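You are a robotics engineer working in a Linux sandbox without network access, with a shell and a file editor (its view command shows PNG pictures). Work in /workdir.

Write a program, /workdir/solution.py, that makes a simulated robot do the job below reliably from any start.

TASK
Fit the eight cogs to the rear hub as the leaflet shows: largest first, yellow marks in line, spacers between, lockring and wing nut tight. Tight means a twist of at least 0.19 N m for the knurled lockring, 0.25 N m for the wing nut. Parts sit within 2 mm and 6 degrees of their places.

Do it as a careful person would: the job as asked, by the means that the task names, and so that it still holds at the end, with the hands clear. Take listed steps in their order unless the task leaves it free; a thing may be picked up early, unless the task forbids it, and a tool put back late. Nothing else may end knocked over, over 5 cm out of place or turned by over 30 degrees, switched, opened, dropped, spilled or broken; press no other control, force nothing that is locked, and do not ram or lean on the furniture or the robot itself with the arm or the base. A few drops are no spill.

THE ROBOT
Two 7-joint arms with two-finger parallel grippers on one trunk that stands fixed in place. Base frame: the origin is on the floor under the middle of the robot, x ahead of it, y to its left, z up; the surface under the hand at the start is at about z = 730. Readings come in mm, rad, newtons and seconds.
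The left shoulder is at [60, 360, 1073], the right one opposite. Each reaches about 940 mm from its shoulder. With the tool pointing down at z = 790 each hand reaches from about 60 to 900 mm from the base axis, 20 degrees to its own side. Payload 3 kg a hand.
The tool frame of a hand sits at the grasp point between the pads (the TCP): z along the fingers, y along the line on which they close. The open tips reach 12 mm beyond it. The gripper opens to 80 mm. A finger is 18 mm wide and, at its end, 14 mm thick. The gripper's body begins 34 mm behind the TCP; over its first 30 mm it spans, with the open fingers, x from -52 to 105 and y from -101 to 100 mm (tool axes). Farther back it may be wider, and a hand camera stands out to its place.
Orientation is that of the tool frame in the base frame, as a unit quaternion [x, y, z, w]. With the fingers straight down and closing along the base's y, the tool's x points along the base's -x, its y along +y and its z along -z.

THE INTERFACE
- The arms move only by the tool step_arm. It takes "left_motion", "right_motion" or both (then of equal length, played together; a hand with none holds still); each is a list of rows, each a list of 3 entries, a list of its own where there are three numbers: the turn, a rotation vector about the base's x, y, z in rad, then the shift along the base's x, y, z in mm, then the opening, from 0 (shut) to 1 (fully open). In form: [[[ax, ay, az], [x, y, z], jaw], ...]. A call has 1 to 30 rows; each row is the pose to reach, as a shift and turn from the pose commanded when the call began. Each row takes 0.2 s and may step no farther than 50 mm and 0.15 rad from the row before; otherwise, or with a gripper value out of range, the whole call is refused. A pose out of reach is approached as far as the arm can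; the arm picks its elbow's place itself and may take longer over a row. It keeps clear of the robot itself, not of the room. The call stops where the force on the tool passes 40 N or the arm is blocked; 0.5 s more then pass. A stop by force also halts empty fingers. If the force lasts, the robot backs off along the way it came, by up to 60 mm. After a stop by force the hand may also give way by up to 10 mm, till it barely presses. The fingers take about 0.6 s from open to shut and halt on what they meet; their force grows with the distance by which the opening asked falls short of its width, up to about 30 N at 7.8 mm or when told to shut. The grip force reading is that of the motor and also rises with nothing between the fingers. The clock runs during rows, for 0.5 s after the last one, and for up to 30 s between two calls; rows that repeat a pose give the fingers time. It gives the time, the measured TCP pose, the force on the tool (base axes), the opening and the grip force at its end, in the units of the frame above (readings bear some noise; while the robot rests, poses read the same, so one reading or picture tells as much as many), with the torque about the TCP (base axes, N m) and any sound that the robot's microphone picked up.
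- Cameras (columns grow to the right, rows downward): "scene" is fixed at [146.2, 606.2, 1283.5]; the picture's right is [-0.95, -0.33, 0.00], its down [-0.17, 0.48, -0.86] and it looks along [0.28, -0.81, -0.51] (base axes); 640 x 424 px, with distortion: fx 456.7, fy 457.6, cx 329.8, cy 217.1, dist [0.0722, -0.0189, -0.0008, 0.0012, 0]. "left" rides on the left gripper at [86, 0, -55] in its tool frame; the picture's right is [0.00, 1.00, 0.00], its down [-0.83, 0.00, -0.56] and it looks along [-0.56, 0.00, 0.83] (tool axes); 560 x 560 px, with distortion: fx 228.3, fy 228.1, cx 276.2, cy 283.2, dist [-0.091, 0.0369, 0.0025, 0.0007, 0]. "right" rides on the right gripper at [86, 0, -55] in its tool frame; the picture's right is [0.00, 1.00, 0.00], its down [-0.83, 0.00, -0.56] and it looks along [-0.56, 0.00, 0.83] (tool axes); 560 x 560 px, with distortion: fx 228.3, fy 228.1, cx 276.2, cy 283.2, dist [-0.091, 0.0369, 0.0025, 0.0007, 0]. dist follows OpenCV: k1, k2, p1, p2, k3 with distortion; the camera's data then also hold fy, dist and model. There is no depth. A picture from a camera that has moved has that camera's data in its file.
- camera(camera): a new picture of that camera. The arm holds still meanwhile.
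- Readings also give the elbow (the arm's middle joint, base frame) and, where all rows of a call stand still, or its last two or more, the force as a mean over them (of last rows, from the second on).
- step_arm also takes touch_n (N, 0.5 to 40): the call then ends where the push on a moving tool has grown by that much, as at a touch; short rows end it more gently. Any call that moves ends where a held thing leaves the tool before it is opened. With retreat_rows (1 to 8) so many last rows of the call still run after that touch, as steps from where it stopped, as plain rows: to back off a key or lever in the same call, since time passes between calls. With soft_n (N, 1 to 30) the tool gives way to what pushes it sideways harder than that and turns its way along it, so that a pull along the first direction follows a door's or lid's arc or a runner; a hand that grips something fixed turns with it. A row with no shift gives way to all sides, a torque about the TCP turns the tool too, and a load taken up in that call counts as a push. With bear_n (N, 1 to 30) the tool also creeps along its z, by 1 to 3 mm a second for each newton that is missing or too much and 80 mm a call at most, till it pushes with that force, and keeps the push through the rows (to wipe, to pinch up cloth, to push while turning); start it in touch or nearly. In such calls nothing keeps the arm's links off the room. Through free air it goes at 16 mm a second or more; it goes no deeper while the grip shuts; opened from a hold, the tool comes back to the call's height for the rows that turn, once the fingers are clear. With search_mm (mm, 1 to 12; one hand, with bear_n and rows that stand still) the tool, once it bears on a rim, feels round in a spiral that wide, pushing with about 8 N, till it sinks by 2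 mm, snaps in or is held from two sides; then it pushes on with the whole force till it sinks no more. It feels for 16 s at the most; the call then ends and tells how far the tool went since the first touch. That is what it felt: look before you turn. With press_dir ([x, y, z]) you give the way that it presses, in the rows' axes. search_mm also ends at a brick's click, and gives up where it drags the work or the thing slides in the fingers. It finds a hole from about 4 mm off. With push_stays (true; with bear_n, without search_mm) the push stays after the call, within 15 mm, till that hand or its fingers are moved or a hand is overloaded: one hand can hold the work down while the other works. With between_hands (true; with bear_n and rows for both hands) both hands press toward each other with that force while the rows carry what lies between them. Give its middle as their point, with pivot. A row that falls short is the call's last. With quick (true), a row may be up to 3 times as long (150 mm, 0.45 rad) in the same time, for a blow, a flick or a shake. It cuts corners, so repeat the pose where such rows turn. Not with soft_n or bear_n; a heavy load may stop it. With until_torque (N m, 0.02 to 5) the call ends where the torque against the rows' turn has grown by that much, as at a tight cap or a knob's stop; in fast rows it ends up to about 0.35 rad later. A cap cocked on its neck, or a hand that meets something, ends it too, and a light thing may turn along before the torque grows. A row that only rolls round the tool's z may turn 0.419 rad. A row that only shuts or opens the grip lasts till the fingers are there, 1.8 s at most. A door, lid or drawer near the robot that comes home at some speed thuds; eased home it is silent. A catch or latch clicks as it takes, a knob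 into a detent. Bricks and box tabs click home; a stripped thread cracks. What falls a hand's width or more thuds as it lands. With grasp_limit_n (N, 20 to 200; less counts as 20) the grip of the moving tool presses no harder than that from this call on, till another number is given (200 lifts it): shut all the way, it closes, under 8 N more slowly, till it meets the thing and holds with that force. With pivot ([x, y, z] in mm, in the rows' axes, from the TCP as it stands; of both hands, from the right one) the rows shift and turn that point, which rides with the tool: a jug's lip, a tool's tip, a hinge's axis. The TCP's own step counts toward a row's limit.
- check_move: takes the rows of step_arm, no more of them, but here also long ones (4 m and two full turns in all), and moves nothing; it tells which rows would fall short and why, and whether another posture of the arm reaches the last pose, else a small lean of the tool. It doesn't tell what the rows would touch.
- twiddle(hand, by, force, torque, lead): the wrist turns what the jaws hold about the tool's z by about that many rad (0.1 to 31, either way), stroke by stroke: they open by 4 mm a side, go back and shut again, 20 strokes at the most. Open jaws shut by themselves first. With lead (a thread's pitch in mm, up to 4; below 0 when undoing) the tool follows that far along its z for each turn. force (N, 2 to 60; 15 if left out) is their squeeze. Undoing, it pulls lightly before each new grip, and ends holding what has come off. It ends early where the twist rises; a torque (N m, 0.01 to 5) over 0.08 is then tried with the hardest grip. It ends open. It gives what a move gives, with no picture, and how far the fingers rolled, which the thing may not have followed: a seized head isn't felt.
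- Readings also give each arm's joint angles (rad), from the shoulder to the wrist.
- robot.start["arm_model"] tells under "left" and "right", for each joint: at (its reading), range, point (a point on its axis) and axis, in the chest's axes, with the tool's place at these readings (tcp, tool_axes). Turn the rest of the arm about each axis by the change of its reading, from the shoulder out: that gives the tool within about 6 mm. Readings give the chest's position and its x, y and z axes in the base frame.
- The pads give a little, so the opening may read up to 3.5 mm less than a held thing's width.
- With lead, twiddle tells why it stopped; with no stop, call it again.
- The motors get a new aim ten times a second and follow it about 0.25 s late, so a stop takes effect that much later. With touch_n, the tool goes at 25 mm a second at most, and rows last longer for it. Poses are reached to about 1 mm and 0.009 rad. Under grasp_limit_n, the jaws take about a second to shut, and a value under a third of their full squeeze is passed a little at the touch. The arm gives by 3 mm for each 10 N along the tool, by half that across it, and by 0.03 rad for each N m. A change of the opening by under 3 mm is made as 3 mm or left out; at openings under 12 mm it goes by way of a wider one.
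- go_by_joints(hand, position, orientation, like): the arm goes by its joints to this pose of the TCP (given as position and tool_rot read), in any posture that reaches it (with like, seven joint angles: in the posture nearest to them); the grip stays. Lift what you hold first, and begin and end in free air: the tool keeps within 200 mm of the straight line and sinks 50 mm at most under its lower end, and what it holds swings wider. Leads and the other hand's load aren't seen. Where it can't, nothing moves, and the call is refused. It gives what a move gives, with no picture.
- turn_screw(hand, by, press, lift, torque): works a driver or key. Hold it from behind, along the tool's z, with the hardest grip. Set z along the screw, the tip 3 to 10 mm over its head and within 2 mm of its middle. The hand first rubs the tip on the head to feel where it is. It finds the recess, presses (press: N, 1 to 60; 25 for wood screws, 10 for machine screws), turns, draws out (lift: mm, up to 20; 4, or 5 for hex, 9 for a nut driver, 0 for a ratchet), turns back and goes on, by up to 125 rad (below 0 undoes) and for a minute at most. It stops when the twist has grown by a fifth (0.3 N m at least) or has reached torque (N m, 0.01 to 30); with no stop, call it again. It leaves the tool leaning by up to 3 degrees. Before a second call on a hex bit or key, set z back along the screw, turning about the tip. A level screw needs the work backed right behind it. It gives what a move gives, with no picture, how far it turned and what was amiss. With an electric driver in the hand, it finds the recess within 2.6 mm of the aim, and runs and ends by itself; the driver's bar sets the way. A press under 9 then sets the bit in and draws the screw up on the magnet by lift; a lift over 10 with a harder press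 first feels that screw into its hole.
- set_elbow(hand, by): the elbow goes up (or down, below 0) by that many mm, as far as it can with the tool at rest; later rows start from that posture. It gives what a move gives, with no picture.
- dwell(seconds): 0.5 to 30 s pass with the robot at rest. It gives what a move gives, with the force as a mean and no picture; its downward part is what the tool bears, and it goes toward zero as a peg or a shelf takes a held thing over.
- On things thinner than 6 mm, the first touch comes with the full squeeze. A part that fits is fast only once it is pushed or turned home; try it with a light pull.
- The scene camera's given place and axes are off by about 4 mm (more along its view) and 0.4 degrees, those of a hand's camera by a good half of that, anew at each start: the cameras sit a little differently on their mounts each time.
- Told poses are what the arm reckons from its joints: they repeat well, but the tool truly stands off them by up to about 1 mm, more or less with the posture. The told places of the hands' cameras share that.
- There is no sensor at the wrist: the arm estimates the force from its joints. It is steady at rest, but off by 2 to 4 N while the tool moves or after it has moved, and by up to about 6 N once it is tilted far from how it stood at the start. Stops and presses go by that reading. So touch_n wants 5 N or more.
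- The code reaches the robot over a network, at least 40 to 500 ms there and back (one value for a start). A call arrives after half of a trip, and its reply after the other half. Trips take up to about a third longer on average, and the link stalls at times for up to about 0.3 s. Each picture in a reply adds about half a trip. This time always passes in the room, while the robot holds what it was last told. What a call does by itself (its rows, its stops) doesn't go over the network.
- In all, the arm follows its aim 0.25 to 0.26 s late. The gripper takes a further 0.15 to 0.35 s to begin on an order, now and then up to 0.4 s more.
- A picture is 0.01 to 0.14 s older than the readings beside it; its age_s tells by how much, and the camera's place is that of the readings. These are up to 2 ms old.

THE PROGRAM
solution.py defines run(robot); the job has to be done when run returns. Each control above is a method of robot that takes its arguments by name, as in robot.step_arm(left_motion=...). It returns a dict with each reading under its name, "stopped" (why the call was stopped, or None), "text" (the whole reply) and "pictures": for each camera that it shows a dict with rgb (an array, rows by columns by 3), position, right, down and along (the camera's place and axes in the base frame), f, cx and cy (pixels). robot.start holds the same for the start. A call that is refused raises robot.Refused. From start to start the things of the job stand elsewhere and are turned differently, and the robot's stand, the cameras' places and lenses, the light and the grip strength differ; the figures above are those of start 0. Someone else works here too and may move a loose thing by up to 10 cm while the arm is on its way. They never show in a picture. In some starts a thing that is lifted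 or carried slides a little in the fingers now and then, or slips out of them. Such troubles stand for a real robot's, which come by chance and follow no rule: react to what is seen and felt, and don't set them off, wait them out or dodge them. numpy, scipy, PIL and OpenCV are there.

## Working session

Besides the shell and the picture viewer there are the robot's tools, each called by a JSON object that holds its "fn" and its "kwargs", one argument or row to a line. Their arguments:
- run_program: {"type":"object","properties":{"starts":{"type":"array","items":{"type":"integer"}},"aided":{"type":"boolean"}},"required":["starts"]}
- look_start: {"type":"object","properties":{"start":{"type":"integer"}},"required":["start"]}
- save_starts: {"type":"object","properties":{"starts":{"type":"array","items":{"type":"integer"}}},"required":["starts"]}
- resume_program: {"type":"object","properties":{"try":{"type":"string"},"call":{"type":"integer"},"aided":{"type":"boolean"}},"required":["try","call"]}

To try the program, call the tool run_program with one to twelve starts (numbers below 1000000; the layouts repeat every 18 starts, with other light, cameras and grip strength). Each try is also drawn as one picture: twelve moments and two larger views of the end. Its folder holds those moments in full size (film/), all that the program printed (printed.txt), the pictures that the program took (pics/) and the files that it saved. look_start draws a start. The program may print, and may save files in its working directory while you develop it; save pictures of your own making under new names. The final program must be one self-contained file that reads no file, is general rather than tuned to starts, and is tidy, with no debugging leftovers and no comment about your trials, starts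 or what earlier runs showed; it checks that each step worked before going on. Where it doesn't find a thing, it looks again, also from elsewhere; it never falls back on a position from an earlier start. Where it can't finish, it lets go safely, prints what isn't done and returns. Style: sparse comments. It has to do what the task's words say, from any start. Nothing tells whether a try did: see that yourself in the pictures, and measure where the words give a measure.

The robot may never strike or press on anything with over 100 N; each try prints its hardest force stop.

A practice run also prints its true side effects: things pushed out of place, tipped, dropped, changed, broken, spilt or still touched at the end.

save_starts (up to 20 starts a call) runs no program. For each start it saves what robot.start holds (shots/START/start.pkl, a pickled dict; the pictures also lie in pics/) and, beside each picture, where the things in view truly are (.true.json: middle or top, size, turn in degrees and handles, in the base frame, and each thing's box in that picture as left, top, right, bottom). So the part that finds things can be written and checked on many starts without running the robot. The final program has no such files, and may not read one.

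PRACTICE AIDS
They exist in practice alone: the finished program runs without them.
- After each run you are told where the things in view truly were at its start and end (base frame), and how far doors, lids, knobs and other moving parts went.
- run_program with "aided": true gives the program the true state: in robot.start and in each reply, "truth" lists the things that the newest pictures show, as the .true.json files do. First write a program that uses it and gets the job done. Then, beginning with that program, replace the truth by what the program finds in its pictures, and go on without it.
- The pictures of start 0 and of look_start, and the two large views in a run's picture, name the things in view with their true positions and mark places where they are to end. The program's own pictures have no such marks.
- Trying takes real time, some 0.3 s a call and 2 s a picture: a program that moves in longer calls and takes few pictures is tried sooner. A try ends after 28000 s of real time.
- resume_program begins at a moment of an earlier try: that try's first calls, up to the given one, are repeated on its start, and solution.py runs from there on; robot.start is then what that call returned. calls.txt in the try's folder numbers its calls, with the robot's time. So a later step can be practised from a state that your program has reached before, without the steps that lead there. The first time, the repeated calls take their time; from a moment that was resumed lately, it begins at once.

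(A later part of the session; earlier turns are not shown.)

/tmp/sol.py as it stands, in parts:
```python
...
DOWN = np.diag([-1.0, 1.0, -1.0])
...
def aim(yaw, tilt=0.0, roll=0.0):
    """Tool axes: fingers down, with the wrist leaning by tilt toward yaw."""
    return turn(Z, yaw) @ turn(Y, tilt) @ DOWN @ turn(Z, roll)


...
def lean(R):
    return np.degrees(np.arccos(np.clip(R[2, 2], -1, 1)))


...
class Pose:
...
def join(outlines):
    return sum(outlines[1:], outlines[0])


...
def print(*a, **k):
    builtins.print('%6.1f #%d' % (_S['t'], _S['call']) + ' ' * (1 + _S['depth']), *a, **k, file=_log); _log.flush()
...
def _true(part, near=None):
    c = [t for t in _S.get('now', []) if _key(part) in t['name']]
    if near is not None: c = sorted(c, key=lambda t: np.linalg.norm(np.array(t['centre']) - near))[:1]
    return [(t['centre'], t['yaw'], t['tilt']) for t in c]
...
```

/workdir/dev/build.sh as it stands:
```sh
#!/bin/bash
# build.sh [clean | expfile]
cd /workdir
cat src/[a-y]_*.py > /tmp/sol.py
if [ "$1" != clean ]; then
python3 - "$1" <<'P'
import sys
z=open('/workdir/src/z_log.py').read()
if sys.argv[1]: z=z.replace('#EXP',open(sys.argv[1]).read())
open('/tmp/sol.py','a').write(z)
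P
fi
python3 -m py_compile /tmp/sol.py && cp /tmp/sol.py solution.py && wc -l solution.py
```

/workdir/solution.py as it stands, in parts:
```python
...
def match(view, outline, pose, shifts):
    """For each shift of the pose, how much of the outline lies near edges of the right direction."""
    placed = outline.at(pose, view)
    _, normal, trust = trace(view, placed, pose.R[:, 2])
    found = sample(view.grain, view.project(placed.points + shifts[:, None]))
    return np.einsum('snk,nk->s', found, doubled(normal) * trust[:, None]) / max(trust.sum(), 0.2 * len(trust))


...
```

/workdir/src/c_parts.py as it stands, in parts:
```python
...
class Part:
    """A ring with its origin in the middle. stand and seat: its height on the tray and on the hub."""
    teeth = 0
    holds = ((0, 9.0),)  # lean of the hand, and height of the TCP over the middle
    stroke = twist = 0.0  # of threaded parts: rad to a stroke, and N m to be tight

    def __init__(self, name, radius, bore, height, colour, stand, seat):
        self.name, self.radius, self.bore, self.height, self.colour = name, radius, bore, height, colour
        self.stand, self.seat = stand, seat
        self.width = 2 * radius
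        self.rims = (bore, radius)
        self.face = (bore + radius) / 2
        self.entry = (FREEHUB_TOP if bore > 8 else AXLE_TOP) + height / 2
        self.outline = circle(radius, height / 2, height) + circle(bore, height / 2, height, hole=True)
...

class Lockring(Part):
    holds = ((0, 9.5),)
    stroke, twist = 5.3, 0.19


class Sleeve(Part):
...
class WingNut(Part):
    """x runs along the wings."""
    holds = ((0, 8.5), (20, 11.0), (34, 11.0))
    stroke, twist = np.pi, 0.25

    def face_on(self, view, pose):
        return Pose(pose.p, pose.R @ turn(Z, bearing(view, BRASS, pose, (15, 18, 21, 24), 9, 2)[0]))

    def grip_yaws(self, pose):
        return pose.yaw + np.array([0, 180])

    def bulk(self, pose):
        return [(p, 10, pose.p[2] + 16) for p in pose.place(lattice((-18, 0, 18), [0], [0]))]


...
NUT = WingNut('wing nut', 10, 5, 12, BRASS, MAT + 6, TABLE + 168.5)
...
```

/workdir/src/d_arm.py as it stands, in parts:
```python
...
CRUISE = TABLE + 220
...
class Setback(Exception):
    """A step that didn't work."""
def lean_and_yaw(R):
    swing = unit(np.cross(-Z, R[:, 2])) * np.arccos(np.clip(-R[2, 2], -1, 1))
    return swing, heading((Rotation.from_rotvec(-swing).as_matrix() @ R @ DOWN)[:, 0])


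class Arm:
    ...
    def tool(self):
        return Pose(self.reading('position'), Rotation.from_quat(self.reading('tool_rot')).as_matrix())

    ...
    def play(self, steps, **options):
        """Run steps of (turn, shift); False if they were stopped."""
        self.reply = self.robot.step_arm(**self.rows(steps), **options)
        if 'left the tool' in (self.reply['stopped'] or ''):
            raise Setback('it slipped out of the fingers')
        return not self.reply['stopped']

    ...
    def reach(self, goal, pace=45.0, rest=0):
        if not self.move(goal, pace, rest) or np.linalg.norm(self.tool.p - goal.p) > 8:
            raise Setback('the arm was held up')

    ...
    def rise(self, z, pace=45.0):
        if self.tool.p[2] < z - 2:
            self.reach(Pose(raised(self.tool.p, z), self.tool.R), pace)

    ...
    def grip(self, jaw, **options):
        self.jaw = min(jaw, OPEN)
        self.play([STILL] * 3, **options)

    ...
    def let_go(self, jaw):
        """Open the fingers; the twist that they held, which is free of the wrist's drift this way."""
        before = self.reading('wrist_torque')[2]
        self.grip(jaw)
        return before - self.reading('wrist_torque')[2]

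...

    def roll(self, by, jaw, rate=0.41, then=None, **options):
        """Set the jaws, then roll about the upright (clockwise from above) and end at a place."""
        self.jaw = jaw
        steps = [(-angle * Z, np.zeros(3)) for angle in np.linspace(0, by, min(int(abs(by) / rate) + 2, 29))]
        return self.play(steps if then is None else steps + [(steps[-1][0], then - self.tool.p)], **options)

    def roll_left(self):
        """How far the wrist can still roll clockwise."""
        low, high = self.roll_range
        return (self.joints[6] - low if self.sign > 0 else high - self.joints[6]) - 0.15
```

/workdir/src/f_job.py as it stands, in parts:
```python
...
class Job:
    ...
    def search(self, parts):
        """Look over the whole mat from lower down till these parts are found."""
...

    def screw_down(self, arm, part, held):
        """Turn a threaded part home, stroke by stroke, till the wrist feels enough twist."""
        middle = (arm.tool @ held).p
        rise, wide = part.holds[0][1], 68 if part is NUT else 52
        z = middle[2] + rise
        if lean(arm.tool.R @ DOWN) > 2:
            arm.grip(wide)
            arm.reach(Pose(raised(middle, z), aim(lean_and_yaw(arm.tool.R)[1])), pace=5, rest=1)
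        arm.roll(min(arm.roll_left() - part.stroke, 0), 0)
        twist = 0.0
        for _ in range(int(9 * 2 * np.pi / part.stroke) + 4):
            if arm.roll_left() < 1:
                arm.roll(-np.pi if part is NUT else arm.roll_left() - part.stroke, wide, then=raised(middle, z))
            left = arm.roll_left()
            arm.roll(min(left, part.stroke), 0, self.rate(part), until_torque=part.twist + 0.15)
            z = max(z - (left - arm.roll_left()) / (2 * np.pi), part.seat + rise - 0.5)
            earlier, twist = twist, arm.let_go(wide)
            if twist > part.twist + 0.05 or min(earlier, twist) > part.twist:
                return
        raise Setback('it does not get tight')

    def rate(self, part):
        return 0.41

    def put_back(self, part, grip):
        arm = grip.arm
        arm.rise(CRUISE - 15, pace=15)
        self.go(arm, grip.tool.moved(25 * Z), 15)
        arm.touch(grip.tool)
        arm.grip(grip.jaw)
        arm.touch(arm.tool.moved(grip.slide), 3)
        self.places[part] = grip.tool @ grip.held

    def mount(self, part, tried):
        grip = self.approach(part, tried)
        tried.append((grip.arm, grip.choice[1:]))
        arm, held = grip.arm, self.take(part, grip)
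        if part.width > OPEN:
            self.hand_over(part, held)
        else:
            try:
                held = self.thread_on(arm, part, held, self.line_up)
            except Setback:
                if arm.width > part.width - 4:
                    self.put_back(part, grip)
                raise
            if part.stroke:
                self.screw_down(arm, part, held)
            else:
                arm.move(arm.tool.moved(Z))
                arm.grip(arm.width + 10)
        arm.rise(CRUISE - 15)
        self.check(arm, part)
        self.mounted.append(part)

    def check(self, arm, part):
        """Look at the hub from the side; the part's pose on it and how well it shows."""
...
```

```bash
cd /workdir; paste <(dev/pr 024_start9) <(dev/pr 024_start10) | column -t -s $'\t'; grep -A8 twid runs/024_start9/log.txt | head -30 | cut -c1-300
```

```text
 219.2 #130    . l twid 0 479.4 -65.3 882.5 y-133.1 t0.1 w 60.8 g 0.0 F [-1.0, 1.4, -0.4] Tz 0.14 q 0.0 0.6 0.8 2.0 -0.6 0.8 -1.2 {'hand': 'left', 'by': 4, 'lead': 1, 'force': 30, 'torque': 0.3} ['fingers rolled: 0.035', 'strokes: 2', 'stopped: the twist at the wrist rose to the torque asked for']
 219.2 #130    32, -3.54, -2.12]
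right_wrist_torque: [0.14, 0.18, -0.11]
right_width: 80.0
right_finger_force: 0.1
right_joint angles: [0.061, 0.105, -0.052, 2.149, 0.01, 1.489, 0.007]
right_elbow: [175.1, -357.0, 1378.9]
chest position: [0.1, -0.0, 1073.0]
chest axes: [[1.0, 0.0, 0.0], [0.0, 1.0, 0.0], [0.0, 0.0, 1.0]]
--
 219.2 #131    PROBE twiddled yaw -133.1 Tz 0.14 w 60.8 [-1.   1.4 -0.4] [] [1.0]
 219.2 #131   < screw_down None cpu 1.0
 221.3 #132   . l step 2 479.4 -65.6 934.9 y-133.1 t0.1 w 51.9 g 0.1 F [-0.8, -0.9, -0.2] Tz 0.03 q -0.0 0.5 0.9 2.0 -0.5 0.9 -1.2  
 221.3 #132   > check left lockring
 226.2 #133    . l step 20 480.1 22.9 945.7 y24.8 t24.2 w 80.0 g 0.0 F [-0.9, 1.3, 1.0] Tz 0.19 q -0.1 0.1 0.7 2.4 0.6 0.5 0.6  
 228.8 #134    . l step 9 480.5 59.8 950.0 y89.7 t34.0 w 80.0 g 0.0 F [-2.9, 2.4, 0.5] Tz 0.25 q -0.1 0.0 0.7 2.4 1.0 0.6 1.3  
 230.4 #135    . l step 4 479.4 59.7 897.5 y90.0 t33.9 w 80.0 g 0.1 F [-0.3, 2.7, 0.4] Tz 0.17 q -0.2 0.2 0.8 2.4 1.0 0.4 1.2  
 230.4 #136    look left
 230.4 #136    > spot_hub [v]bash: column: command not found
```

```bash
cd /workdir; cat > dev/pr <<'E'
#!/usr/bin/env python3
import sys,re
for f in sys.argv[1:]:
    out=[]; last=None
    for l in open(f'/workdir/runs/{f}/log.txt'):
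        m=re.search(r'PROBE (\w+) ?([\d.]*) ?yaw (\S+) Tz (\S+) w (\S+) \[(.*?)\] (\[.*\]) \[(.*)\]',l)
        if m:
            t=re.search(r'([-\d.]+)\], ([-\d.]+),',m[7])
            out.append(('\n  ' if m[1] not in(last,'open') else '')+(m[1][0].upper()+m[2] if m[1]!=last or m[1]=='stroke' else '')+f'({float(m[3]):.0f} {m[4]}'+(f' w{m[5]}' if m[1]!='open' else '')+(f' T{t[1]}/{t[2]}' if t else '')+(f' s{m[8]}' if m[1] in('open','fwd','back') else '')+')')
            if m[1]!='open': last=m[1]
        elif ' ! ' in l or 'heard' in l: out.append('\n'+l.strip()[:200])
    print(f,' '.join(out))
E
dev/pr 024_start0 024_start7 024_start3 024_start9 024_start10 | sed 's/\.0)/)/g'
```

```text
024_start0 
116.2 #67   ! take it slipped out of the fingers 
116.2 #67  ! mount it slipped out of the fingers 
  S0.8(-43 -0.22 w19.2) O(-43 -0.24 s31) S3.9(-43 -0.06 w19.2) O(-43 -0.06 s31) S7.1(-43 -0.14 w19.2) O(-43 -0.15 s31) S10.2(-43 -0.14 w19.2) O(-43 -0.11 s31) S13.4(-43 0.12 w19.2) O(-43 0.08 s31) S16.6(-43 0.02 w19.2) O(-43 0.02 s31) S19.7(-43 0.12 w19.2) O(-43 0.09 s31) S22.9(-43 -0.07 w19.2) O(-43 -0.08 s31) S26.0(-43 -0.30 w19.2) O(-43 -0.04 s31) S29.2(-43 -0.11 w19.2) O(-43 -0.11 s31) S32.4(-43 -0.12 w19.2) O(-43 0.03 s31) S35.5(-43 -0.05 w19.2) O(-43 -0.02 s31) S37.8(4 -0.25 w19.2) O(5 -0.14 s31) 
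  S(5 -0.16 w19.2) 
  F(2 0.15 w19.2 s31) (-1 0.10 w18.9 s31) (-4 0.06 w18.9 s31) (-6 -0.09 w18.9 s31) (-10 0.06 w18.9 s31) (-12 0.11 w18.9 s31) (-15 -0.02 w18.6 s31) (-18 0.06 w18.6 s31) (-20 0.00 w18.9 s31) O(-21 -0.11 s31) 
  S(-21 -0.10 w18.9) 
  B(-19 -0.10 w18.9 s31) (-17 -0.20 w18.6 s31) (-14 -0.04 w18.6 s31) (-12 -0.10 w18.9 s31) (-10 -0.18 w18.9 s31) (-8 -0.13 w18.9 s31) (-5 -0.04 w18.9 s31) (-3 -0.21 w18.9 s31) (-1 0.04 w18.9 s31) O(-0 0.14 s31) 
  S(-23 -0.03 w18.6) O(-23 -0.17 s31) (-46 0.34 w19.2) O(-46 -0.11 s31)
024_start7 
  S2.7(-71 -0.05 w19) O(-71 -0.07 s-154) S5.6(-70 -0.07 w19) O(-70 -0.09 s-154) S8.6(-70 -0.11 w19.2) O(-70 -0.05 s-154) S11.5(-70 -0.04 w19) O(-70 -0.03 s-154) S14.5(-69 -0.16 w19) O(-69 -0.16 s-154) S17.4(-69 -0.09 w19) O(-69 -0.01 s-154) S20.4(-69 0.03 w19) O(-69 -0.04 s-154) S23.3(-69 -0.04 w19) O(-69 -0.03 s-154) S26.3(-69 -0.08 w19) O(-69 -0.09 s-154) S29.2(-69 -0.09 w19) O(-69 -0.09 s-154) S32.2(-69 -0.07 w19) O(-69 -0.02 s-155) S35.2(-69 0.06 w19) O(-69 0.04 s-155) S35.9(69 -0.19 w18.8) O(69 -0.13 s-155) 
  S(69 -0.13 w18.8) 
  F(66 0.06 w18.8 s-155) (64 0.01 w18.8 s-155) (61 0.06 w19.0 s-155) (58 0.07 w19.0 s-155) (55 0.18 w19.0 s-155) (53 0.21 w19.0 s-155) (50 0.13 w19.0 s-155) (47 0.32 w19.0 s-155) (44 0.32 w19.0 s-155) O(43 -0.03 s-155) 
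  S(43 0.02 w19) 
  B(46 -0.08 w19.0 s-155) (48 -0.10 w19.0 s-155) (50 -0.24 w19.0 s-155) (52 -0.22 w19.0 s-155) (55 -0.19 w18.8 s-155) (57 -0.24 w18.8 s-155) (60 -0.15 w18.8 s-155) (62 -0.15 w18.8 s-155) (64 -0.21 w18.8 s-155) O(64 -0.05 s-155) 
  S(42 0.34 w19.2) O(41 -0.01 s-155) (20 0.85 w19.5) O(18 -0.08 s-155)
024_start3 
  S2.7(-74 0.07 w19.2) O(-74 0.13 s96) S5.7(-73 -0.06 w19.2) O(-73 -0.01 s96) S8.8(-73 -0.04 w19.2) O(-73 0.02 s96) S11.8(-73 -0.05 w19.2) O(-72 -0.02 s96) S14.8(-73 -0.18 w19.2) O(-73 -0.12 s96) S17.8(-72 0.11 w19.2) O(-73 0.06 s96) S20.8(-72 0.06 w19.2) O(-72 0.13 s96) S23.8(-72 -0.09 w19.2) O(-72 -0.05 s96) S26.8(-73 0.13 w19.2) O(-72 0.01 s96) S29.8(-72 -0.14 w19.2) O(-72 -0.15 s96) S32.8(-72 0.05 w19.2) O(-72 0.08 s96) S34.0(33 0.17 w19.2) O(33 0.16 s96) 
  S(33 0.16 w19.2) 
  F(30 0.06 w19.2 s96) (27 0.07 w19.2 s96) (24 0.01 w19.2 s96) (21 -0.07 w19.2 s96) (18 -0.01 w19.2 s96) (15 0.15 w19.2 s96) (12 0.02 w19.2 s96) (10 -0.03 w19.2 s96) (7 -0.04 w19.2 s96) O(7 -0.04 s96) 
  S(7 -0.04 w19.2) 
  B(9 -0.02 w19.2 s96) (12 -0.04 w19.2 s96) (14 -0.05 w19.2 s96) (16 -0.02 w19.2 s96) (18 -0.05 w19.2 s96) (20 -0.07 w19.2 s96) (23 -0.04 w19.2 s96) (25 0.01 w19.2 s96) (27 -0.05 w19.2 s96) O(27 -0.04 s96) 
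  S(5 0.13 w19.2) O(5 0.09 s96) (-18 -0.08 w19.2) O(-18 -0.05 s96)
024_start9 
  S4.0(105 0.27 w40) O(105 0.02 s1) S8.5(107 -0.04 w40) O(107 -0.06 s1) S13.0(106 0.15 w40) O(106 -0.14 s1) S17.4(107 0.09 w40) O(107 0.00 s1) S21.9(106 0.16 w40) O(106 0.09 s1) S26.3(106 -0.01 w39.9) O(106 0.08 s1) S30.8(106 0.04 w40) O(106 0.19 s1) S35.2(106 0.40 w39.9) O(106 0.12 s1) S39.7(107 0.50 w39.9) O(107 0.24 s1) 
  S(-73 0.25 w39.9) 
  F(-75 0.43 w39.9 s1) (-79 0.44 w40.0 s1) (-82 0.38 w40.0 s1) (-84 0.30 w40.0 s1) (-87 0.13 w39.9 s1) (-90 0.24 w39.9 s1) (-93 0.38 w39.9 s1) (-96 0.58 w39.9 s1) (-98 0.37 w40.0 s1) O(-99 0.02 s1) 
  S(-99 0.07 w40) 
  B(-97 -0.09 w40.0 s1) (-94 0.05 w39.9 s1) (-92 -0.29 w39.9 s1) (-90 -0.15 w39.9 s1) (-88 -0.20 w39.8 s1) (-86 -0.27 w39.8 s1) (-84 -0.35 w39.9 s1) (-81 -0.25 w39.9 s1) (-79 -0.16 w39.9 s1) O(-78 0.12 s1) 
  S(-101 0.43 w40) O(-101 0.19 s1) (-124 0.16 w40) O(-124 -0.02 s1) 
  T(-133 0.14 w60.8)
024_start10 
  S4.1(104 0.07 w39.6) O(105 0.10 s22) S8.6(106 0.07 w39.6) O(106 0.00 s22) S13.0(107 0.20 w39.6) O(106 0.13 s22) S17.5(107 0.20 w39.6) O(107 0.17 s22) S22.0(107 0.20 w39.6) O(107 0.22 s22) S26.5(106 0.08 w39.6) O(106 0.04 s22) S30.9(107 0.18 w39.6) O(107 0.18 s22) S35.4(108 0.37 w39.6) O(107 0.09 s22) S39.9(107 0.27 w39.8) O(107 0.08 s22) 
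  S(-73 0.10 w39.6) 
  F(-75 0.43 w39.6 s22) (-78 0.59 w39.6 s22) (-81 0.63 w39.6 s22) (-84 0.55 w39.9 s22) (-87 0.41 w39.9 s22) (-90 0.36 w39.6 s22) (-93 0.32 w39.6 s22) (-95 0.45 w39.6 s22) (-98 0.58 w39.6 s22) O(-99 0.05 s22) 
  S(-99 0.03 w39.6) 
  B(-97 -0.20 w39.6 s22) (-95 -0.24 w39.6 s22) (-93 -0.19 w39.6 s22) (-90 -0.16 w39.6 s22) (-88 -0.15 w39.6 s22) (-86 -0.20 w39.6 s22) (-84 -0.17 w39.6 s22) (-81 -0.13 w39.6 s22) (-79 -0.11 w39.6 s22) O(-78 0.10 s22) 
  S(-100 0.57 w39.8) O(-101 0.07 s22) (-123 0.53 w39.9) O(-124 0.13 s22) 
  T(-136 0.07 w60.8)
```

```bash
cd /workdir; dev/lg 024_start0 59 84 190 | grep -v spot_hub | cut -c1-190
```

```text
 102.6 #59 < check [0.60,P(480.5 -165.3 891.3 y-179.9 l0.0)]
 102.6 #59 ========= wing nut
 104.4 #60 . r 1 480.5 -289.7 930.2 y-90.0 t33.7 w 35.4 g 0.1 F [0.6, 0.7, 1.3] Tz -0.22 q7 0.9 
 106.4 #61 . r 6 323.1 -435.4 949.4 y-48.2 t20.2 w 35.4 g 0.1 F [0.5, 0.0, 1.3] Tz 0.07 q7 0.4 
 108.3 #62 . r 6 322.9 -435.2 797.2 y-48.2 t20.0 w 35.4 g 0.0 F [0.3, 0.8, 1.4] Tz -0.05 q7 0.2 
 108.3 #63 pin wing nut 0.75 P(322.4 -435.2 745.0 y-56.9 l0.0) true []
 108.3 #63 < approach Grip(right 322.9 -435.9 756.0 y-56.9 t20.0 ((20, 11.0), 0))
 111.1 #64 . r 9 322.7 -435.7 756.2 y-57.2 t19.9 w 35.4 g 0.1 F [-0.7, 0.7, 0.8] Tz 0.22 q7 0.1 {touch_n: 8} 
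 113.5 #65 . r 3 322.7 -435.7 756.2 y-57.1 t19.9 w 19.2 g 17.7 F [-0.7, 0.7, 0.8] Tz 0.23 q7 0.1 {grasp_limit_n: 20} 
 114.8 #66 . r 3 322.7 -435.7 756.2 y-57.1 t19.9 w 19.2 g 30.4 F [-0.7, 0.6, 0.8] Tz 0.23 q7 0.1 {grasp_limit_n: 200} 
 116.2 #67 . r 4 322.6 -435.8 772.0 y-57.2 t19.8 w 8.6 g 0.1 F [2.1, 1.6, -0.7] Tz -0.16 q7 0.2 [STOP 4 (right hand): the held thing left the tool]
 116.2 #67 ! take it slipped out of the fingers
 116.2 #67 ! mount it slipped out of the fingers
 116.2 #67 wing nut: it slipped out of the fingers
 117.5 #68 . l 3 480.6 125.0 979.7 y90.1 t34.0 w 79.7 g 0.0 F [1.2, 1.1, 3.7] Tz 0.27 q7 1.3 
 119.2 #69 . r 3 322.5 -435.7 771.9 y-57.2 t19.9 w 21.1 g 0.0 F [2.1, 1.7, -0.7] Tz -0.16 q7 0.2 
 122.4 #70 . r 12 322.5 -436.6 950.4 y-57.2 t19.8 w 21.1 g 0.0 F [0.2, 2.1, -0.3] Tz -0.13 q7 0.5 
 124.3 #71 . r 6 322.9 -434.7 796.7 y-56.9 t8.8 w 35.1 g 0.0 F [0.1, 0.8, 0.3] Tz -0.08 q7 0.7 
 124.3 #72 pin wing nut 0.75 P(323.5 -435.0 745.0 y-56.2 l0.0) true []
 124.3 #72 < approach Grip(right 323.5 -435.0 753.5 y-56.2 t3.4 ((0, 8.5), 0))
 127.1 #73 . r 9 323.5 -435.0 754.0 y-56.4 t3.3 w 35.1 g 0.0 F [0.5, 2.0, 0.9] Tz -0.2 q7 0.7 {touch_n: 8} 
 129.2 #74 . r 3 323.4 -435.2 754.0 y-56.5 t3.3 w 19.4 g 17.2 F [0.6, 2.3, 0.7] Tz -0.11 q7 0.7 {grasp_limit_n: 20} 
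 130.6 #75 . r 3 323.4 -435.2 754.0 y-56.5 t3.3 w 19.2 g 29.8 F [0.7, 2.3, 0.6] Tz -0.11 q7 0.7 {grasp_limit_n: 200} 
 132.1 #76 . r 4 323.0 -434.7 770.0 y-56.4 t5.5 w 19.2 g 30.3 F [1.5, 0.2, -0.9] Tz -0.25 q7 0.7 
 133.7 #77 . r 4 323.3 -434.7 937.7 y-56.1 t9.0 w 19.2 g 30.2 F [0.8, 2.1, 1.4] Tz 0.09 q7 0.7 
 136.4 #78 . r 10 550.6 -162.4 940.3 y-0.1 t3.5 w 19.2 g 29.8 F [0.7, 3.4, -0.2] Tz -0.13 q7 0.4 
 136.4 #79 < in_hand P(550.2 -162.5 931.8 y-0.1 l0.2) q 0.74 true []
 138.9 #80 . r 7 480.5 -165.5 938.2 y-0.1 t3.5 w 19.2 g 29.8 F [-0.4, 2.2, 0.4] Tz 0.08 q7 0.4 
 138.9 #81 < in_hand P(480.1 -165.7 929.7 y-0.1 l0.2) q 0.72 true []
 140.7 #82 . r 3 479.8 -164.7 924.1 y-0.0 t2.9 w 19.2 g 30.0 F [0.2, 2.7, 2.4] Tz 0.11 q7 0.5 {touch_n: 8} 
 141.8 #83 . r 2 480.9 -164.3 923.3 y0.3 t3.5 w 19.2 g 29.9 F [-0.4, 1.4, 1.2] Tz 0.1 q7 0.5 
 147.9 #84 . r 3 480.8 -164.4 913.5 y-0.0 t3.1 w 19.2 g 30.1 F [-1.2, 2.0, 1.8] Tz 0.03 q7 0.5 FEEL [0.0, -0.1, 0.0], STOP 3 (right hand): it sank and bears again, or is held from two sides]
 147.9 #84 < deep_enough True P(480.4 -164.5 905.0 y-0.0 l0.3)
 147.9 #84 > screw_down right wing nut P(-0.0 0.2 8.5 y-180.0 l176.6)
```

```bash
cd /workdir; python3 - <<'E'
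import re
p='src/f_job.py'; s=open(p).read()
a=s.index("    def screw_down(self"); b=s.index("    def put_back(self")
s=s[:a]+'''    def screw_down(self, arm, part, held):
        """Turn a threaded part home stroke by stroke, going down with its 1 mm pitch."""
        middle = (arm.tool @ held).p
        if lean(arm.tool.R @ DOWN) > 2:
            arm.grip(part.clear)
            arm.reach(Pose(middle + part.holds[0][1] * Z, aim(lean_and_yaw(arm.tool.R)[1])), pace=5, rest=1)
        turns = sunk = 0.0
        while turns < 10:
            if arm.roll_left() < 1:
                depth = min(turns, middle[2] - part.seat)
                arm.roll(-part.stroke, part.clear, sink=depth - sunk)
                sunk = depth
            left = arm.roll_left()
            free = arm.roll(min(left, part.stroke), 0, **part.running)
            turns += max(left - arm.roll_left(), 0.5) / (2 * np.pi)
            twist = arm.let_go(part.clear)
            if (turns > 6.6 or part is NUT and (twist > 0.2 or not free)) and self.nip_up(arm, part):
                return
        raise Setback('it does not get tight')

    def nip_up(self, arm, part):
        """Short turns with no stop, since a stop springs back and loosens; whether the part is tight."""
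        twists = []
        while len(twists) < 3 or len(twists) < 7 and max(twists[-2:]) > 0.12:
            if arm.roll_left() < 0.2:
                arm.roll(-part.stroke, part.clear)
            arm.roll(0.2, 0, 0.05)
            twists.append(arm.let_go(part.clear))
            if len(twists) > 1 and min(twists[-1], np.mean(twists[-2:])) > part.twist:
                return True
        return False

'''+s[b:]
s=s.replace('''        arm.rise(CRUISE - 15)
        self.check(arm, part)
        self.mounted.append(part)
''','''        arm.rise(CRUISE - 15)
        self.check(arm, part)
        self.mounted.append(part)
''')
open(p,'w').write(s)
p='src/d_arm.py'; s=open(p).read()
a=s.index("    def roll(self"); b=s.index("    def roll_left(self")
s=s[:a]+'''    def roll(self, by, jaw, rate=0.41, sink=0.0, **options):
        """Set the jaws, then roll about the upright, clockwise from above; False if stopped."""
        self.jaw = jaw
        return self.play([(-t * by * Z, -t * sink * Z) for t in np.linspace(0, 1, int(abs(by) / rate) + 2)], **options)

'''+s[b:]
open(p,'w').write(s)
p='src/c_parts.py'; s=open(p).read()
s=s.replace("""    stroke = twist = 0.0  # of threaded parts: rad to a stroke, and N m to be tight
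""","""    stroke = 0.0  # of threaded parts: rad to a stroke
""")
s=s.replace("""class Lockring(Part):
    holds = ((0, 9.5),)
    stroke, twist = 5.3, 0.19
""","""class Lockring(Part):
    \"\"\"Once it is tight, the pads slide on its knurl.\"\"\"
    holds = ((0, 9.5),)
    stroke, clear, twist, running = 4.6, 52, 0.2, {}
""")
s=s.replace("""    stroke, twist = np.pi, 0.25
""","""    stroke, clear, twist, running = np.pi, 68, 0.36, {'rate': 0.15, 'until_torque': 0.42}
""")
open(p,'w').write(s)
E
cat > dev/exp4.py <<'E'
MORE = ['nip_up']
_chk = Job.check
def _chk2(self, arm, part):
    r = _chk(self, arm, part); print('CHECK', part.name, '%.2f dz %.1f' % (r[0], r[1].p[2] - part.seat), _true(part, r[1].p)); return r
Job.check = _chk2
E
dev/build.sh dev/exp4.py; nproc; free -g | head -2
```

```text
1443 solution.py
2
               total        used        free      shared  buff/cache   available
Mem:               3           0           3           0           0           3
```

{"fn": "run_program", "kwargs": {
  "starts": [0,9,3,4,13,16],
  "aided": true
}}

```text
start 0: the program ran to its end; ended at 82 s after 42 calls; force stops 0; side effects: wh cog21 is still touched; picture: runs/025_start0/film.png
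truly, at the start (base frame, mm): twenty-one tooth cog middle [445.0, 50.0, 762.0], turned -80.0 degrees; cog spacer middle [550.0, -290.0, 756.0], turned -90.0 degrees; nineteen tooth cog middle [340.0, 145.0, 762.0], turned -115.0 degrees; cog spacer middle [550.0, -370.0, 756.0], turned -90.0 degrees; seventeen tooth cog middle [560.0, 50.0, 762.0], turned -60.0 degrees; cog spacer middle [550.0, -450.0, 756.0], turned -90.0 degrees; sixteen tooth cog middle [560.0, 155.0, 762.0], turned -105.0 degrees; cog spacer middle [475.0, -330.0, 756.0], turned -90.0 degrees; fifteen tooth cog middle [332.0, 35.0, 762.0], turned -90.0 degrees; cog spacer middle [475.0, -410.0, 756.0], turned -90.0 degrees; fourteen tooth cog middle [445.0, 160.0, 762.0], turned -70.0 degrees; cog spacer middle [475.0, -490.0, 756.0], turned -90.0 degrees; thirteen tooth cog middle [560.0, -45.0, 762.0], turned -125.0 degrees; cog spacer middle [400.0, -290.0, 756.0], turned -90.0 degrees; twelve tooth cog middle [445.0, -53.0, 762.0], turned -75.0 degrees; axle sleeve middle [309.0, -126.0, 748.0], turned 16.0 degrees
truly, at the end (base frame, mm): twenty-one tooth cog middle [481.0, -165.0, 887.0], turned -90.0 degrees; cog spacer middle [550.0, -290.0, 756.0], turned -90.0 degrees; nineteen tooth cog middle [340.0, 145.0, 762.0], turned -115.0 degrees; seventeen tooth cog middle [560.0, 50.0, 762.0], turned -60.0 degrees; cog spacer middle [550.0, -450.0, 756.0], turned -90.0 degrees; sixteen tooth cog middle [560.0, 155.0, 762.0], turned -105.0 degrees; cog spacer middle [475.0, -330.0, 756.0], turned -90.0 degrees; fifteen tooth cog middle [332.0, 35.0, 762.0], turned -90.0 degrees; cog spacer middle [475.0, -410.0, 756.0], turned -90.0 degrees; fourteen tooth cog middle [445.0, 160.0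, 762.0], turned -70.0 degrees; cog spacer middle [475.0, -490.0, 756.0], turned -90.0 degrees; thirteen tooth cog middle [560.0, -45.0, 762.0], turned -125.0 degrees; cog spacer middle [400.0, -290.0, 756.0], turned -90.0 degrees; twelve tooth cog middle [445.0, -53.0, 762.0], turned -75.0 degrees; axle sleeve middle [309.0, -126.0, 748.0], turned 16.0 degrees; axle washer middle [340.0, -225.0, 752.0], turned -90.0 degrees
CRASH

start 9: the program ran to its end; ended at 89 s after 43 calls; force stops 0; side effects: wh cog21 is still touched; picture: runs/025_start9/film.png
truly, at the start (base frame, mm): twenty-one tooth cog middle [445.0, 150.0, 762.0], turned -80.0 degrees; cog spacer middle [550.0, -190.0, 756.0], turned -90.0 degrees; nineteen tooth cog middle [340.0, 245.0, 762.0], turned -115.0 degrees; cog spacer middle [550.0, -270.0, 756.0], turned -90.0 degrees; seventeen tooth cog middle [560.0, 150.0, 762.0], turned -60.0 degrees; cog spacer middle [550.0, -350.0, 756.0], turned -90.0 degrees; sixteen tooth cog middle [560.0, 255.0, 762.0], turned -105.0 degrees; cog spacer middle [475.0, -230.0, 756.0], turned -90.0 degrees; fifteen tooth cog middle [332.0, 135.0, 762.0], turned -90.0 degrees; cog spacer middle [475.0, -310.0, 756.0], turned -90.0 degrees; fourteen tooth cog middle [445.0, 260.0, 762.0], turned -70.0 degrees; cog spacer middle [475.0, -390.0, 756.0], turned -90.0 degrees; thirteen tooth cog middle [560.0, 55.0, 762.0], turned -125.0 degrees; cog spacer middle [400.0, -190.0, 756.0], turned -90.0 degrees; twelve tooth cog middle [445.0, 47.0, 762.0], turned -75.0 degrees; axle sleeve middle [318.0, -201.0, 748.0], turned 1.0 degrees
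truly, at the end (base frame, mm): twenty-one tooth cog middle [479.0, -66.0, 886.0], turned -90.0 degrees; cog spacer middle [550.0, -190.0, 756.0], turned -90.0 degrees; nineteen tooth cog middle [340.0, 245.0, 762.0], turned -115.0 degrees; cog spacer middle [550.0, -270.0, 756.0], turned -90.0 degrees; seventeen tooth cog middle [560.0, 150.0, 762.0], turned -60.0 degrees; cog spacer middle [550.0, -350.0, 756.0], turned -90.0 degrees; sixteen tooth cog middle [560.0, 255.0, 762.0], turned -105.0 degrees; cog spacer middle [475.0, -230.0, 756.0], turned -90.0 degrees; fifteen tooth cog middle [332.0, 135.0, 762.0], turned -90.0 degrees; cog spacer middle [475.0, -310.0, 756.0], turned -90.0 degrees; fourteen tooth cog middle [445.0, 260.0, 762.0], turned -70.0 degrees; cog spacer middle [475.0, -390.0, 756.0], turned -90.0 degrees; thirteen tooth cog middle [560.0, 55.0, 762.0], turned -125.0 degrees; cog spacer middle [400.0, -190.0, 756.0], turned -90.0 degrees; twelve tooth cog middle [445.0, 47.0, 762.0], turned -75.0 degrees; axle sleeve middle [318.0, -201.0, 748.0], turned 1.0 degrees
CRASH

start 3: the program ran to its end; ended at 118 s after 56 calls; force stops 0; side effects: wh cog21 is still touched; picture: runs/025_start3/film.png
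truly, at the start (base frame, mm): twenty-one tooth cog middle [495.0, 200.0, 762.0], turned -80.0 degrees; cog spacer middle [600.0, -140.0, 756.0], turned -90.0 degrees; nineteen tooth cog middle [390.0, 295.0, 762.0], turned -115.0 degrees; cog spacer middle [600.0, -220.0, 756.0], turned -90.0 degrees; seventeen tooth cog middle [610.0, 200.0, 762.0], turned -60.0 degrees; cog spacer middle [600.0, -300.0, 756.0], turned -90.0 degrees; sixteen tooth cog middle [610.0, 305.0, 762.0], turned -105.0 degrees; cog spacer middle [525.0, -180.0, 756.0], turned -90.0 degrees; fifteen tooth cog middle [382.0, 185.0, 762.0], turned -90.0 degrees; cog spacer middle [525.0, -260.0, 756.0], turned -90.0 degrees; fourteen tooth cog middle [495.0, 310.0, 762.0], turned -70.0 degrees; cog spacer middle [525.0, -340.0, 756.0], turned -90.0 degrees; thirteen tooth cog middle [610.0, 105.0, 762.0], turned -125.0 degrees; cog spacer middle [450.0, -140.0, 756.0], turned -90.0 degrees; twelve tooth cog middle [495.0, 97.0, 762.0], turned -75.0 degrees; axle sleeve middle [653.0, -27.0, 748.0], turned 110.0 degrees
truly, at the end (base frame, mm): twenty-one tooth cog middle [529.0, -16.0, 886.0], turned -90.0 degrees; cog spacer middle [600.0, -140.0, 756.0], turned -90.0 degrees; nineteen tooth cog middle [390.0, 295.0, 762.0], turned -115.0 degrees; cog spacer middle [600.0, -220.0, 756.0], turned -90.0 degrees; seventeen tooth cog middle [610.0, 200.0, 762.0], turned -60.0 degrees; cog spacer middle [600.0, -300.0, 756.0], turned -90.0 degrees; sixteen tooth cog middle [610.0, 305.0, 762.0], turned -105.0 degrees; cog spacer middle [525.0, -180.0, 756.0], turned -90.0 degrees; fifteen tooth cog middle [382.0, 185.0, 762.0], turned -90.0 degrees; cog spacer middle [525.0, -260.0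, 756.0], turned -90.0 degrees; fourteen tooth cog middle [495.0, 310.0, 762.0], turned -70.0 degrees; cog spacer middle [525.0, -340.0, 756.0], turned -90.0 degrees; thirteen tooth cog middle [610.0, 105.0, 762.0], turned -125.0 degrees; cog spacer middle [450.0, -140.0, 756.0], turned -90.0 degrees; twelve tooth cog middle [495.0, 97.0, 762.0], turned -75.0 degrees; axle sleeve middle [653.0, -27.0, 748.0], turned 110.0 degrees
CRASH

start 4: the program ran to its end; ended at 83 s after 45 calls; force stops 0; side effects: wh cog21 is still touched; picture: runs/025_start4/film.png
truly, at the start (base frame, mm): twenty-one tooth cog middle [445.0, 150.0, 762.0], turned -80.0 degrees; cog spacer middle [550.0, -190.0, 756.0], turned -90.0 degrees; nineteen tooth cog middle [340.0, 245.0, 762.0], turned -115.0 degrees; cog spacer middle [550.0, -270.0, 756.0], turned -90.0 degrees; seventeen tooth cog middle [560.0, 150.0, 762.0], turned -60.0 degrees; cog spacer middle [550.0, -350.0, 756.0], turned -90.0 degrees; sixteen tooth cog middle [560.0, 255.0, 762.0], turned -105.0 degrees; cog spacer middle [475.0, -230.0, 756.0], turned -90.0 degrees; fifteen tooth cog middle [332.0, 135.0, 762.0], turned -90.0 degrees; cog spacer middle [475.0, -310.0, 756.0], turned -90.0 degrees; fourteen tooth cog middle [445.0, 260.0, 762.0], turned -70.0 degrees; cog spacer middle [475.0, -390.0, 756.0], turned -90.0 degrees; thirteen tooth cog middle [560.0, 55.0, 762.0], turned -125.0 degrees; cog spacer middle [400.0, -190.0, 756.0], turned -90.0 degrees; twelve tooth cog middle [445.0, 47.0, 762.0], turned -75.0 degrees; axle sleeve middle [265.0, -247.0, 739.0], turned 88.0 degrees
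truly, at the end (base frame, mm): twenty-one tooth cog middle [481.0, -67.0, 888.0], turned -90.0 degrees; cog spacer middle [550.0, -190.0, 756.0], turned -90.0 degrees; nineteen tooth cog middle [340.0, 245.0, 762.0], turned -115.0 degrees; cog spacer middle [550.0, -270.0, 756.0], turned -90.0 degrees; seventeen tooth cog middle [560.0, 150.0, 762.0], turned -60.0 degrees; cog spacer middle [550.0, -350.0, 756.0], turned -90.0 degrees; sixteen tooth cog middle [560.0, 255.0, 762.0], turned -105.0 degrees; cog spacer middle [475.0, -230.0, 756.0], turned -90.0 degrees; fifteen tooth cog middle [332.0, 135.0, 762.0], turned -90.0 degrees; cog spacer middle [475.0, -310.0, 756.0], turned -90.0 degrees; fourteen tooth cog middle [445.0, 260.0, 762.0], turned -70.0 degrees; cog spacer middle [475.0, -390.0, 756.0], turned -90.0 degrees; thirteen tooth cog middle [560.0, 55.0, 762.0], turned -125.0 degrees; cog spacer middle [400.0, -190.0, 756.0], turned -90.0 degrees; twelve tooth cog middle [445.0, 47.0, 762.0], turned -75.0 degrees; axle sleeve middle [265.0, -247.0, 739.0], turned 88.0 degrees
CRASH

start 13: the program ran to its end; ended at 89 s after 43 calls; force stops 0; side effects: wh cog21 is still touched; picture: runs/025_start13/film.png
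truly, at the start (base frame, mm): twenty-one tooth cog middle [445.0, 150.0, 762.0], turned -80.0 degrees; cog spacer middle [550.0, -190.0, 756.0], turned -90.0 degrees; nineteen tooth cog middle [340.0, 245.0, 762.0], turned -115.0 degrees; cog spacer middle [550.0, -270.0, 756.0], turned -90.0 degrees; seventeen tooth cog middle [560.0, 150.0, 762.0], turned -60.0 degrees; cog spacer middle [550.0, -350.0, 756.0], turned -90.0 degrees; sixteen tooth cog middle [560.0, 255.0, 762.0], turned -105.0 degrees; cog spacer middle [475.0, -230.0, 756.0], turned -90.0 degrees; fifteen tooth cog middle [332.0, 135.0, 762.0], turned -90.0 degrees; cog spacer middle [475.0, -310.0, 756.0], turned -90.0 degrees; fourteen tooth cog middle [445.0, 260.0, 762.0], turned -70.0 degrees; cog spacer middle [475.0, -390.0, 756.0], turned -90.0 degrees; thirteen tooth cog middle [560.0, 55.0, 762.0], turned -125.0 degrees; cog spacer middle [400.0, -190.0, 756.0], turned -90.0 degrees; twelve tooth cog middle [445.0, 47.0, 762.0], turned -75.0 degrees; axle sleeve middle [383.0, -237.0, 748.0], turned -109.0 degrees
truly, at the end (base frame, mm): twenty-one tooth cog middle [481.0, -66.0, 886.0], turned -90.0 degrees; cog spacer middle [550.0, -190.0, 756.0], turned -90.0 degrees; nineteen tooth cog middle [340.0, 245.0, 762.0], turned -115.0 degrees; cog spacer middle [550.0, -270.0, 756.0], turned -90.0 degrees; seventeen tooth cog middle [560.0, 150.0, 762.0], turned -60.0 degrees; cog spacer middle [550.0, -350.0, 756.0], turned -90.0 degrees; sixteen tooth cog middle [560.0, 255.0, 762.0], turned -105.0 degrees; cog spacer middle [475.0, -230.0, 756.0], turned -90.0 degrees; fifteen tooth cog middle [332.0, 135.0, 762.0], turned -90.0 degrees; cog spacer middle [475.0, -310.0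, 756.0], turned -90.0 degrees; fourteen tooth cog middle [445.0, 260.0, 762.0], turned -70.0 degrees; cog spacer middle [475.0, -390.0, 756.0], turned -90.0 degrees; thirteen tooth cog middle [560.0, 55.0, 762.0], turned -125.0 degrees; cog spacer middle [400.0, -190.0, 756.0], turned -90.0 degrees; twelve tooth cog middle [445.0, 47.0, 762.0], turned -75.0 degrees; axle sleeve middle [383.0, -237.0, 748.0], turned -109.0 degrees
CRASH

start 16: the program ran to its end; ended at 90 s after 43 calls; force stops 0; side effects: wh cog21 is still touched; picture: runs/025_start16/film.png
truly, at the start (base frame, mm): twenty-one tooth cog middle [545.0, 150.0, 762.0], turned -80.0 degrees; cog spacer middle [650.0, -190.0, 756.0], turned -90.0 degrees; nineteen tooth cog middle [440.0, 245.0, 762.0], turned -115.0 degrees; cog spacer middle [650.0, -270.0, 756.0], turned -90.0 degrees; seventeen tooth cog middle [660.0, 150.0, 762.0], turned -60.0 degrees; cog spacer middle [650.0, -350.0, 756.0], turned -90.0 degrees; sixteen tooth cog middle [660.0, 255.0, 762.0], turned -105.0 degrees; cog spacer middle [575.0, -230.0, 756.0], turned -90.0 degrees; fifteen tooth cog middle [432.0, 135.0, 762.0], turned -90.0 degrees; cog spacer middle [575.0, -310.0, 756.0], turned -90.0 degrees; fourteen tooth cog middle [545.0, 260.0, 762.0], turned -70.0 degrees; cog spacer middle [575.0, -390.0, 756.0], turned -90.0 degrees; thirteen tooth cog middle [660.0, 55.0, 762.0], turned -125.0 degrees; cog spacer middle [500.0, -190.0, 756.0], turned -90.0 degrees; twelve tooth cog middle [545.0, 47.0, 762.0], turned -75.0 degrees; axle sleeve middle [542.0, 93.0, 748.0], turned -55.0 degrees
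truly, at the end (base frame, mm): twenty-one tooth cog middle [580.0, -66.0, 887.0], turned -90.0 degrees; cog spacer middle [650.0, -190.0, 756.0], turned -90.0 degrees; nineteen tooth cog middle [440.0, 245.0, 762.0], turned -115.0 degrees; cog spacer middle [650.0, -270.0, 756.0], turned -90.0 degrees; seventeen tooth cog middle [660.0, 150.0, 762.0], turned -60.0 degrees; cog spacer middle [650.0, -350.0, 756.0], turned -90.0 degrees; sixteen tooth cog middle [660.0, 255.0, 762.0], turned -105.0 degrees; cog spacer middle [575.0, -230.0, 756.0], turned -90.0 degrees; fifteen tooth cog middle [432.0, 135.0, 762.0], turned -90.0 degrees; cog spacer middle [575.0, -310.0, 756.0], turned -90.0 degrees; fourteen tooth cog middle [545.0, 260.0, 762.0], turned -70.0 degrees; cog spacer middle [575.0, -390.0, 756.0], turned -90.0 degrees; thirteen tooth cog middle [660.0, 55.0, 762.0], turned -125.0 degrees; cog spacer middle [500.0, -190.0, 756.0], turned -90.0 degrees; twelve tooth cog middle [545.0, 47.0, 762.0], turned -75.0 degrees; axle sleeve middle [542.0, 93.0, 748.0], turned -55.0 degrees
CRASH
```

```bash
cd /workdir; tail -12 runs/025_start0/log.txt | cut -c1-200; dev/lg 025_start3 10 36 150 | grep -E '!|pin|take|approach' 
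```

```text
  File "solution.py", line 1202, in hand_over
    self.thread_on(taker, part, held, self.watch_pinched)
    ~~~~~~~~~~~~~~^^^^^^^^^^^^^^^^^^^^^^^^^^^^^^^^^^^^^^^
  File "solution.py", line 1387, in g
    try: r = f(self, *a, **k)
             ~^^^^^^^^^^^^^^^
  File "solution.py", line 1162, in thread_on
    for twist in (0, 1.5, -1.5) + (3, -3) * (part.width > OPEN):
                                  ~~~~~~~~^~~~~~~~~~~~~~~~~~~~~
TypeError: can't multiply sequence by non-int of type 'numpy.bool'

  81.7 #42     end
 24.4 #15 > take_stock [v,v,v,v] [[200,800],[-620,480]] [21-tooth cog,spacer 1,19-tooth cog,spacer 2,17-tooth cog,spacer 3]
 24.4 #15 < take_stock None 21g:0.66(495 199 762) sp1:0.72(600 -220 757) 19g:0.63(389 294 762) sp2:0.72(525 -260 757) 17g:0.64(611 200 762) sp3:0.71(4
 33.6 #18 > take_stock [v] [[258,558],[-450,-150]] [sleeve]
 33.6 #18 < take_stock None 
 40.2 #22 > take_stock [v] [[422,722],[-450,-150]] [sleeve]
 40.2 #22 < take_stock None 
 45.4 #25 > take_stock [v] [[257,557],[-259,40]] [sleeve]
 45.4 #25 < take_stock None 
 49.1 #27 > take_stock [v] [[422,722],[-259,40]] [sleeve]
 49.1 #27 < take_stock None sle:0.67(653 -27 748)
 59.5 #32 pin 21-tooth cog 0.67 P(495.2 200.3 762.0 y-169.8 l0.0) true [([495.0, 200.0, 762.0], -80.0, 0)]
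 59.5 #32 < approach Grip(left 495.2 200.3 753.2 y-79.8 t0.0 ((0, -8.8), 36))
 self.thread_on(taker, part, held, self.watch_pinched)
```

```bash
cd /workdir; sed -i 's/for twist in (0, 1.5, -1.5) + (3, -3) \* (part.width > OPEN):/for twist in (0, 1.5, -1.5, 3, -3):/' src/f_job.py; dev/build.sh dev/exp4.py; python3 -m pyflakes solution.py 2>&1 | head -5
cat > dev/sm <<'E'
#!/usr/bin/env python3
# compact summary of runs
import sys,re,glob
for f in sys.argv[1:]:
  for d in sorted(glob.glob(f'/workdir/runs/{f}*')):
    out=[]; tw=[]
    for l in open(d+'/log.txt'):
        l=re.sub(r' +',' ',l.strip())
        m=re.match(r'(\S+) #(\d+) (.*)',l)
        if not m:
            if 'Error' in l: out.append('\n  '+l[:150])
            continue
        t,c,r=m.groups()
        if r.startswith('< let_go'): tw.append(r.split()[2].replace('0.','.'))
        elif r.startswith('CHECK'):
            k=re.match(r'CHECK (.*) (\S+) dz (\S+) (.*)',r); n=k[1].replace('-tooth cog','T').replace('spacer ','s')
            tr=re.search(r'([-\d.]+)\], ([-\d.]+), ([-\d.]+)\)',k[4])
            out.append(f"{n}:{k[2][1:]}/{k[3]}"+(f"({tr[1]}"+(f",{float(tr[2]):.0f}" if n[-1]=='T' else '')+(f",t{tr[3]}" if float(tr[3]) else '')+")" if tr else '')+(' tw '+' '.join(tw[-5:])+f' n{len(tw)}' if tw else '')); tw=[]
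        elif r.startswith('! ') and not r.startswith('! mount') or 'REFUSED' in r or r.startswith('Not ') : out.append(f'\n  [{t} #{c} {r[:110]}]')
        elif 'heard' in r: out.append(f'[#{c} {re.search("heard: [a-z ]*",r)[0]}]')
        elif r.startswith('< deep_enough False'): out.append(f'[#{c} shallow]')
        elif r=='end': out.append(f'END {t}s')
    print(d.split('/')[-1],' '.join(out))
E
chmod +x dev/sm
```

```text
1443 solution.py
python3.13: No module named pyflakes
```

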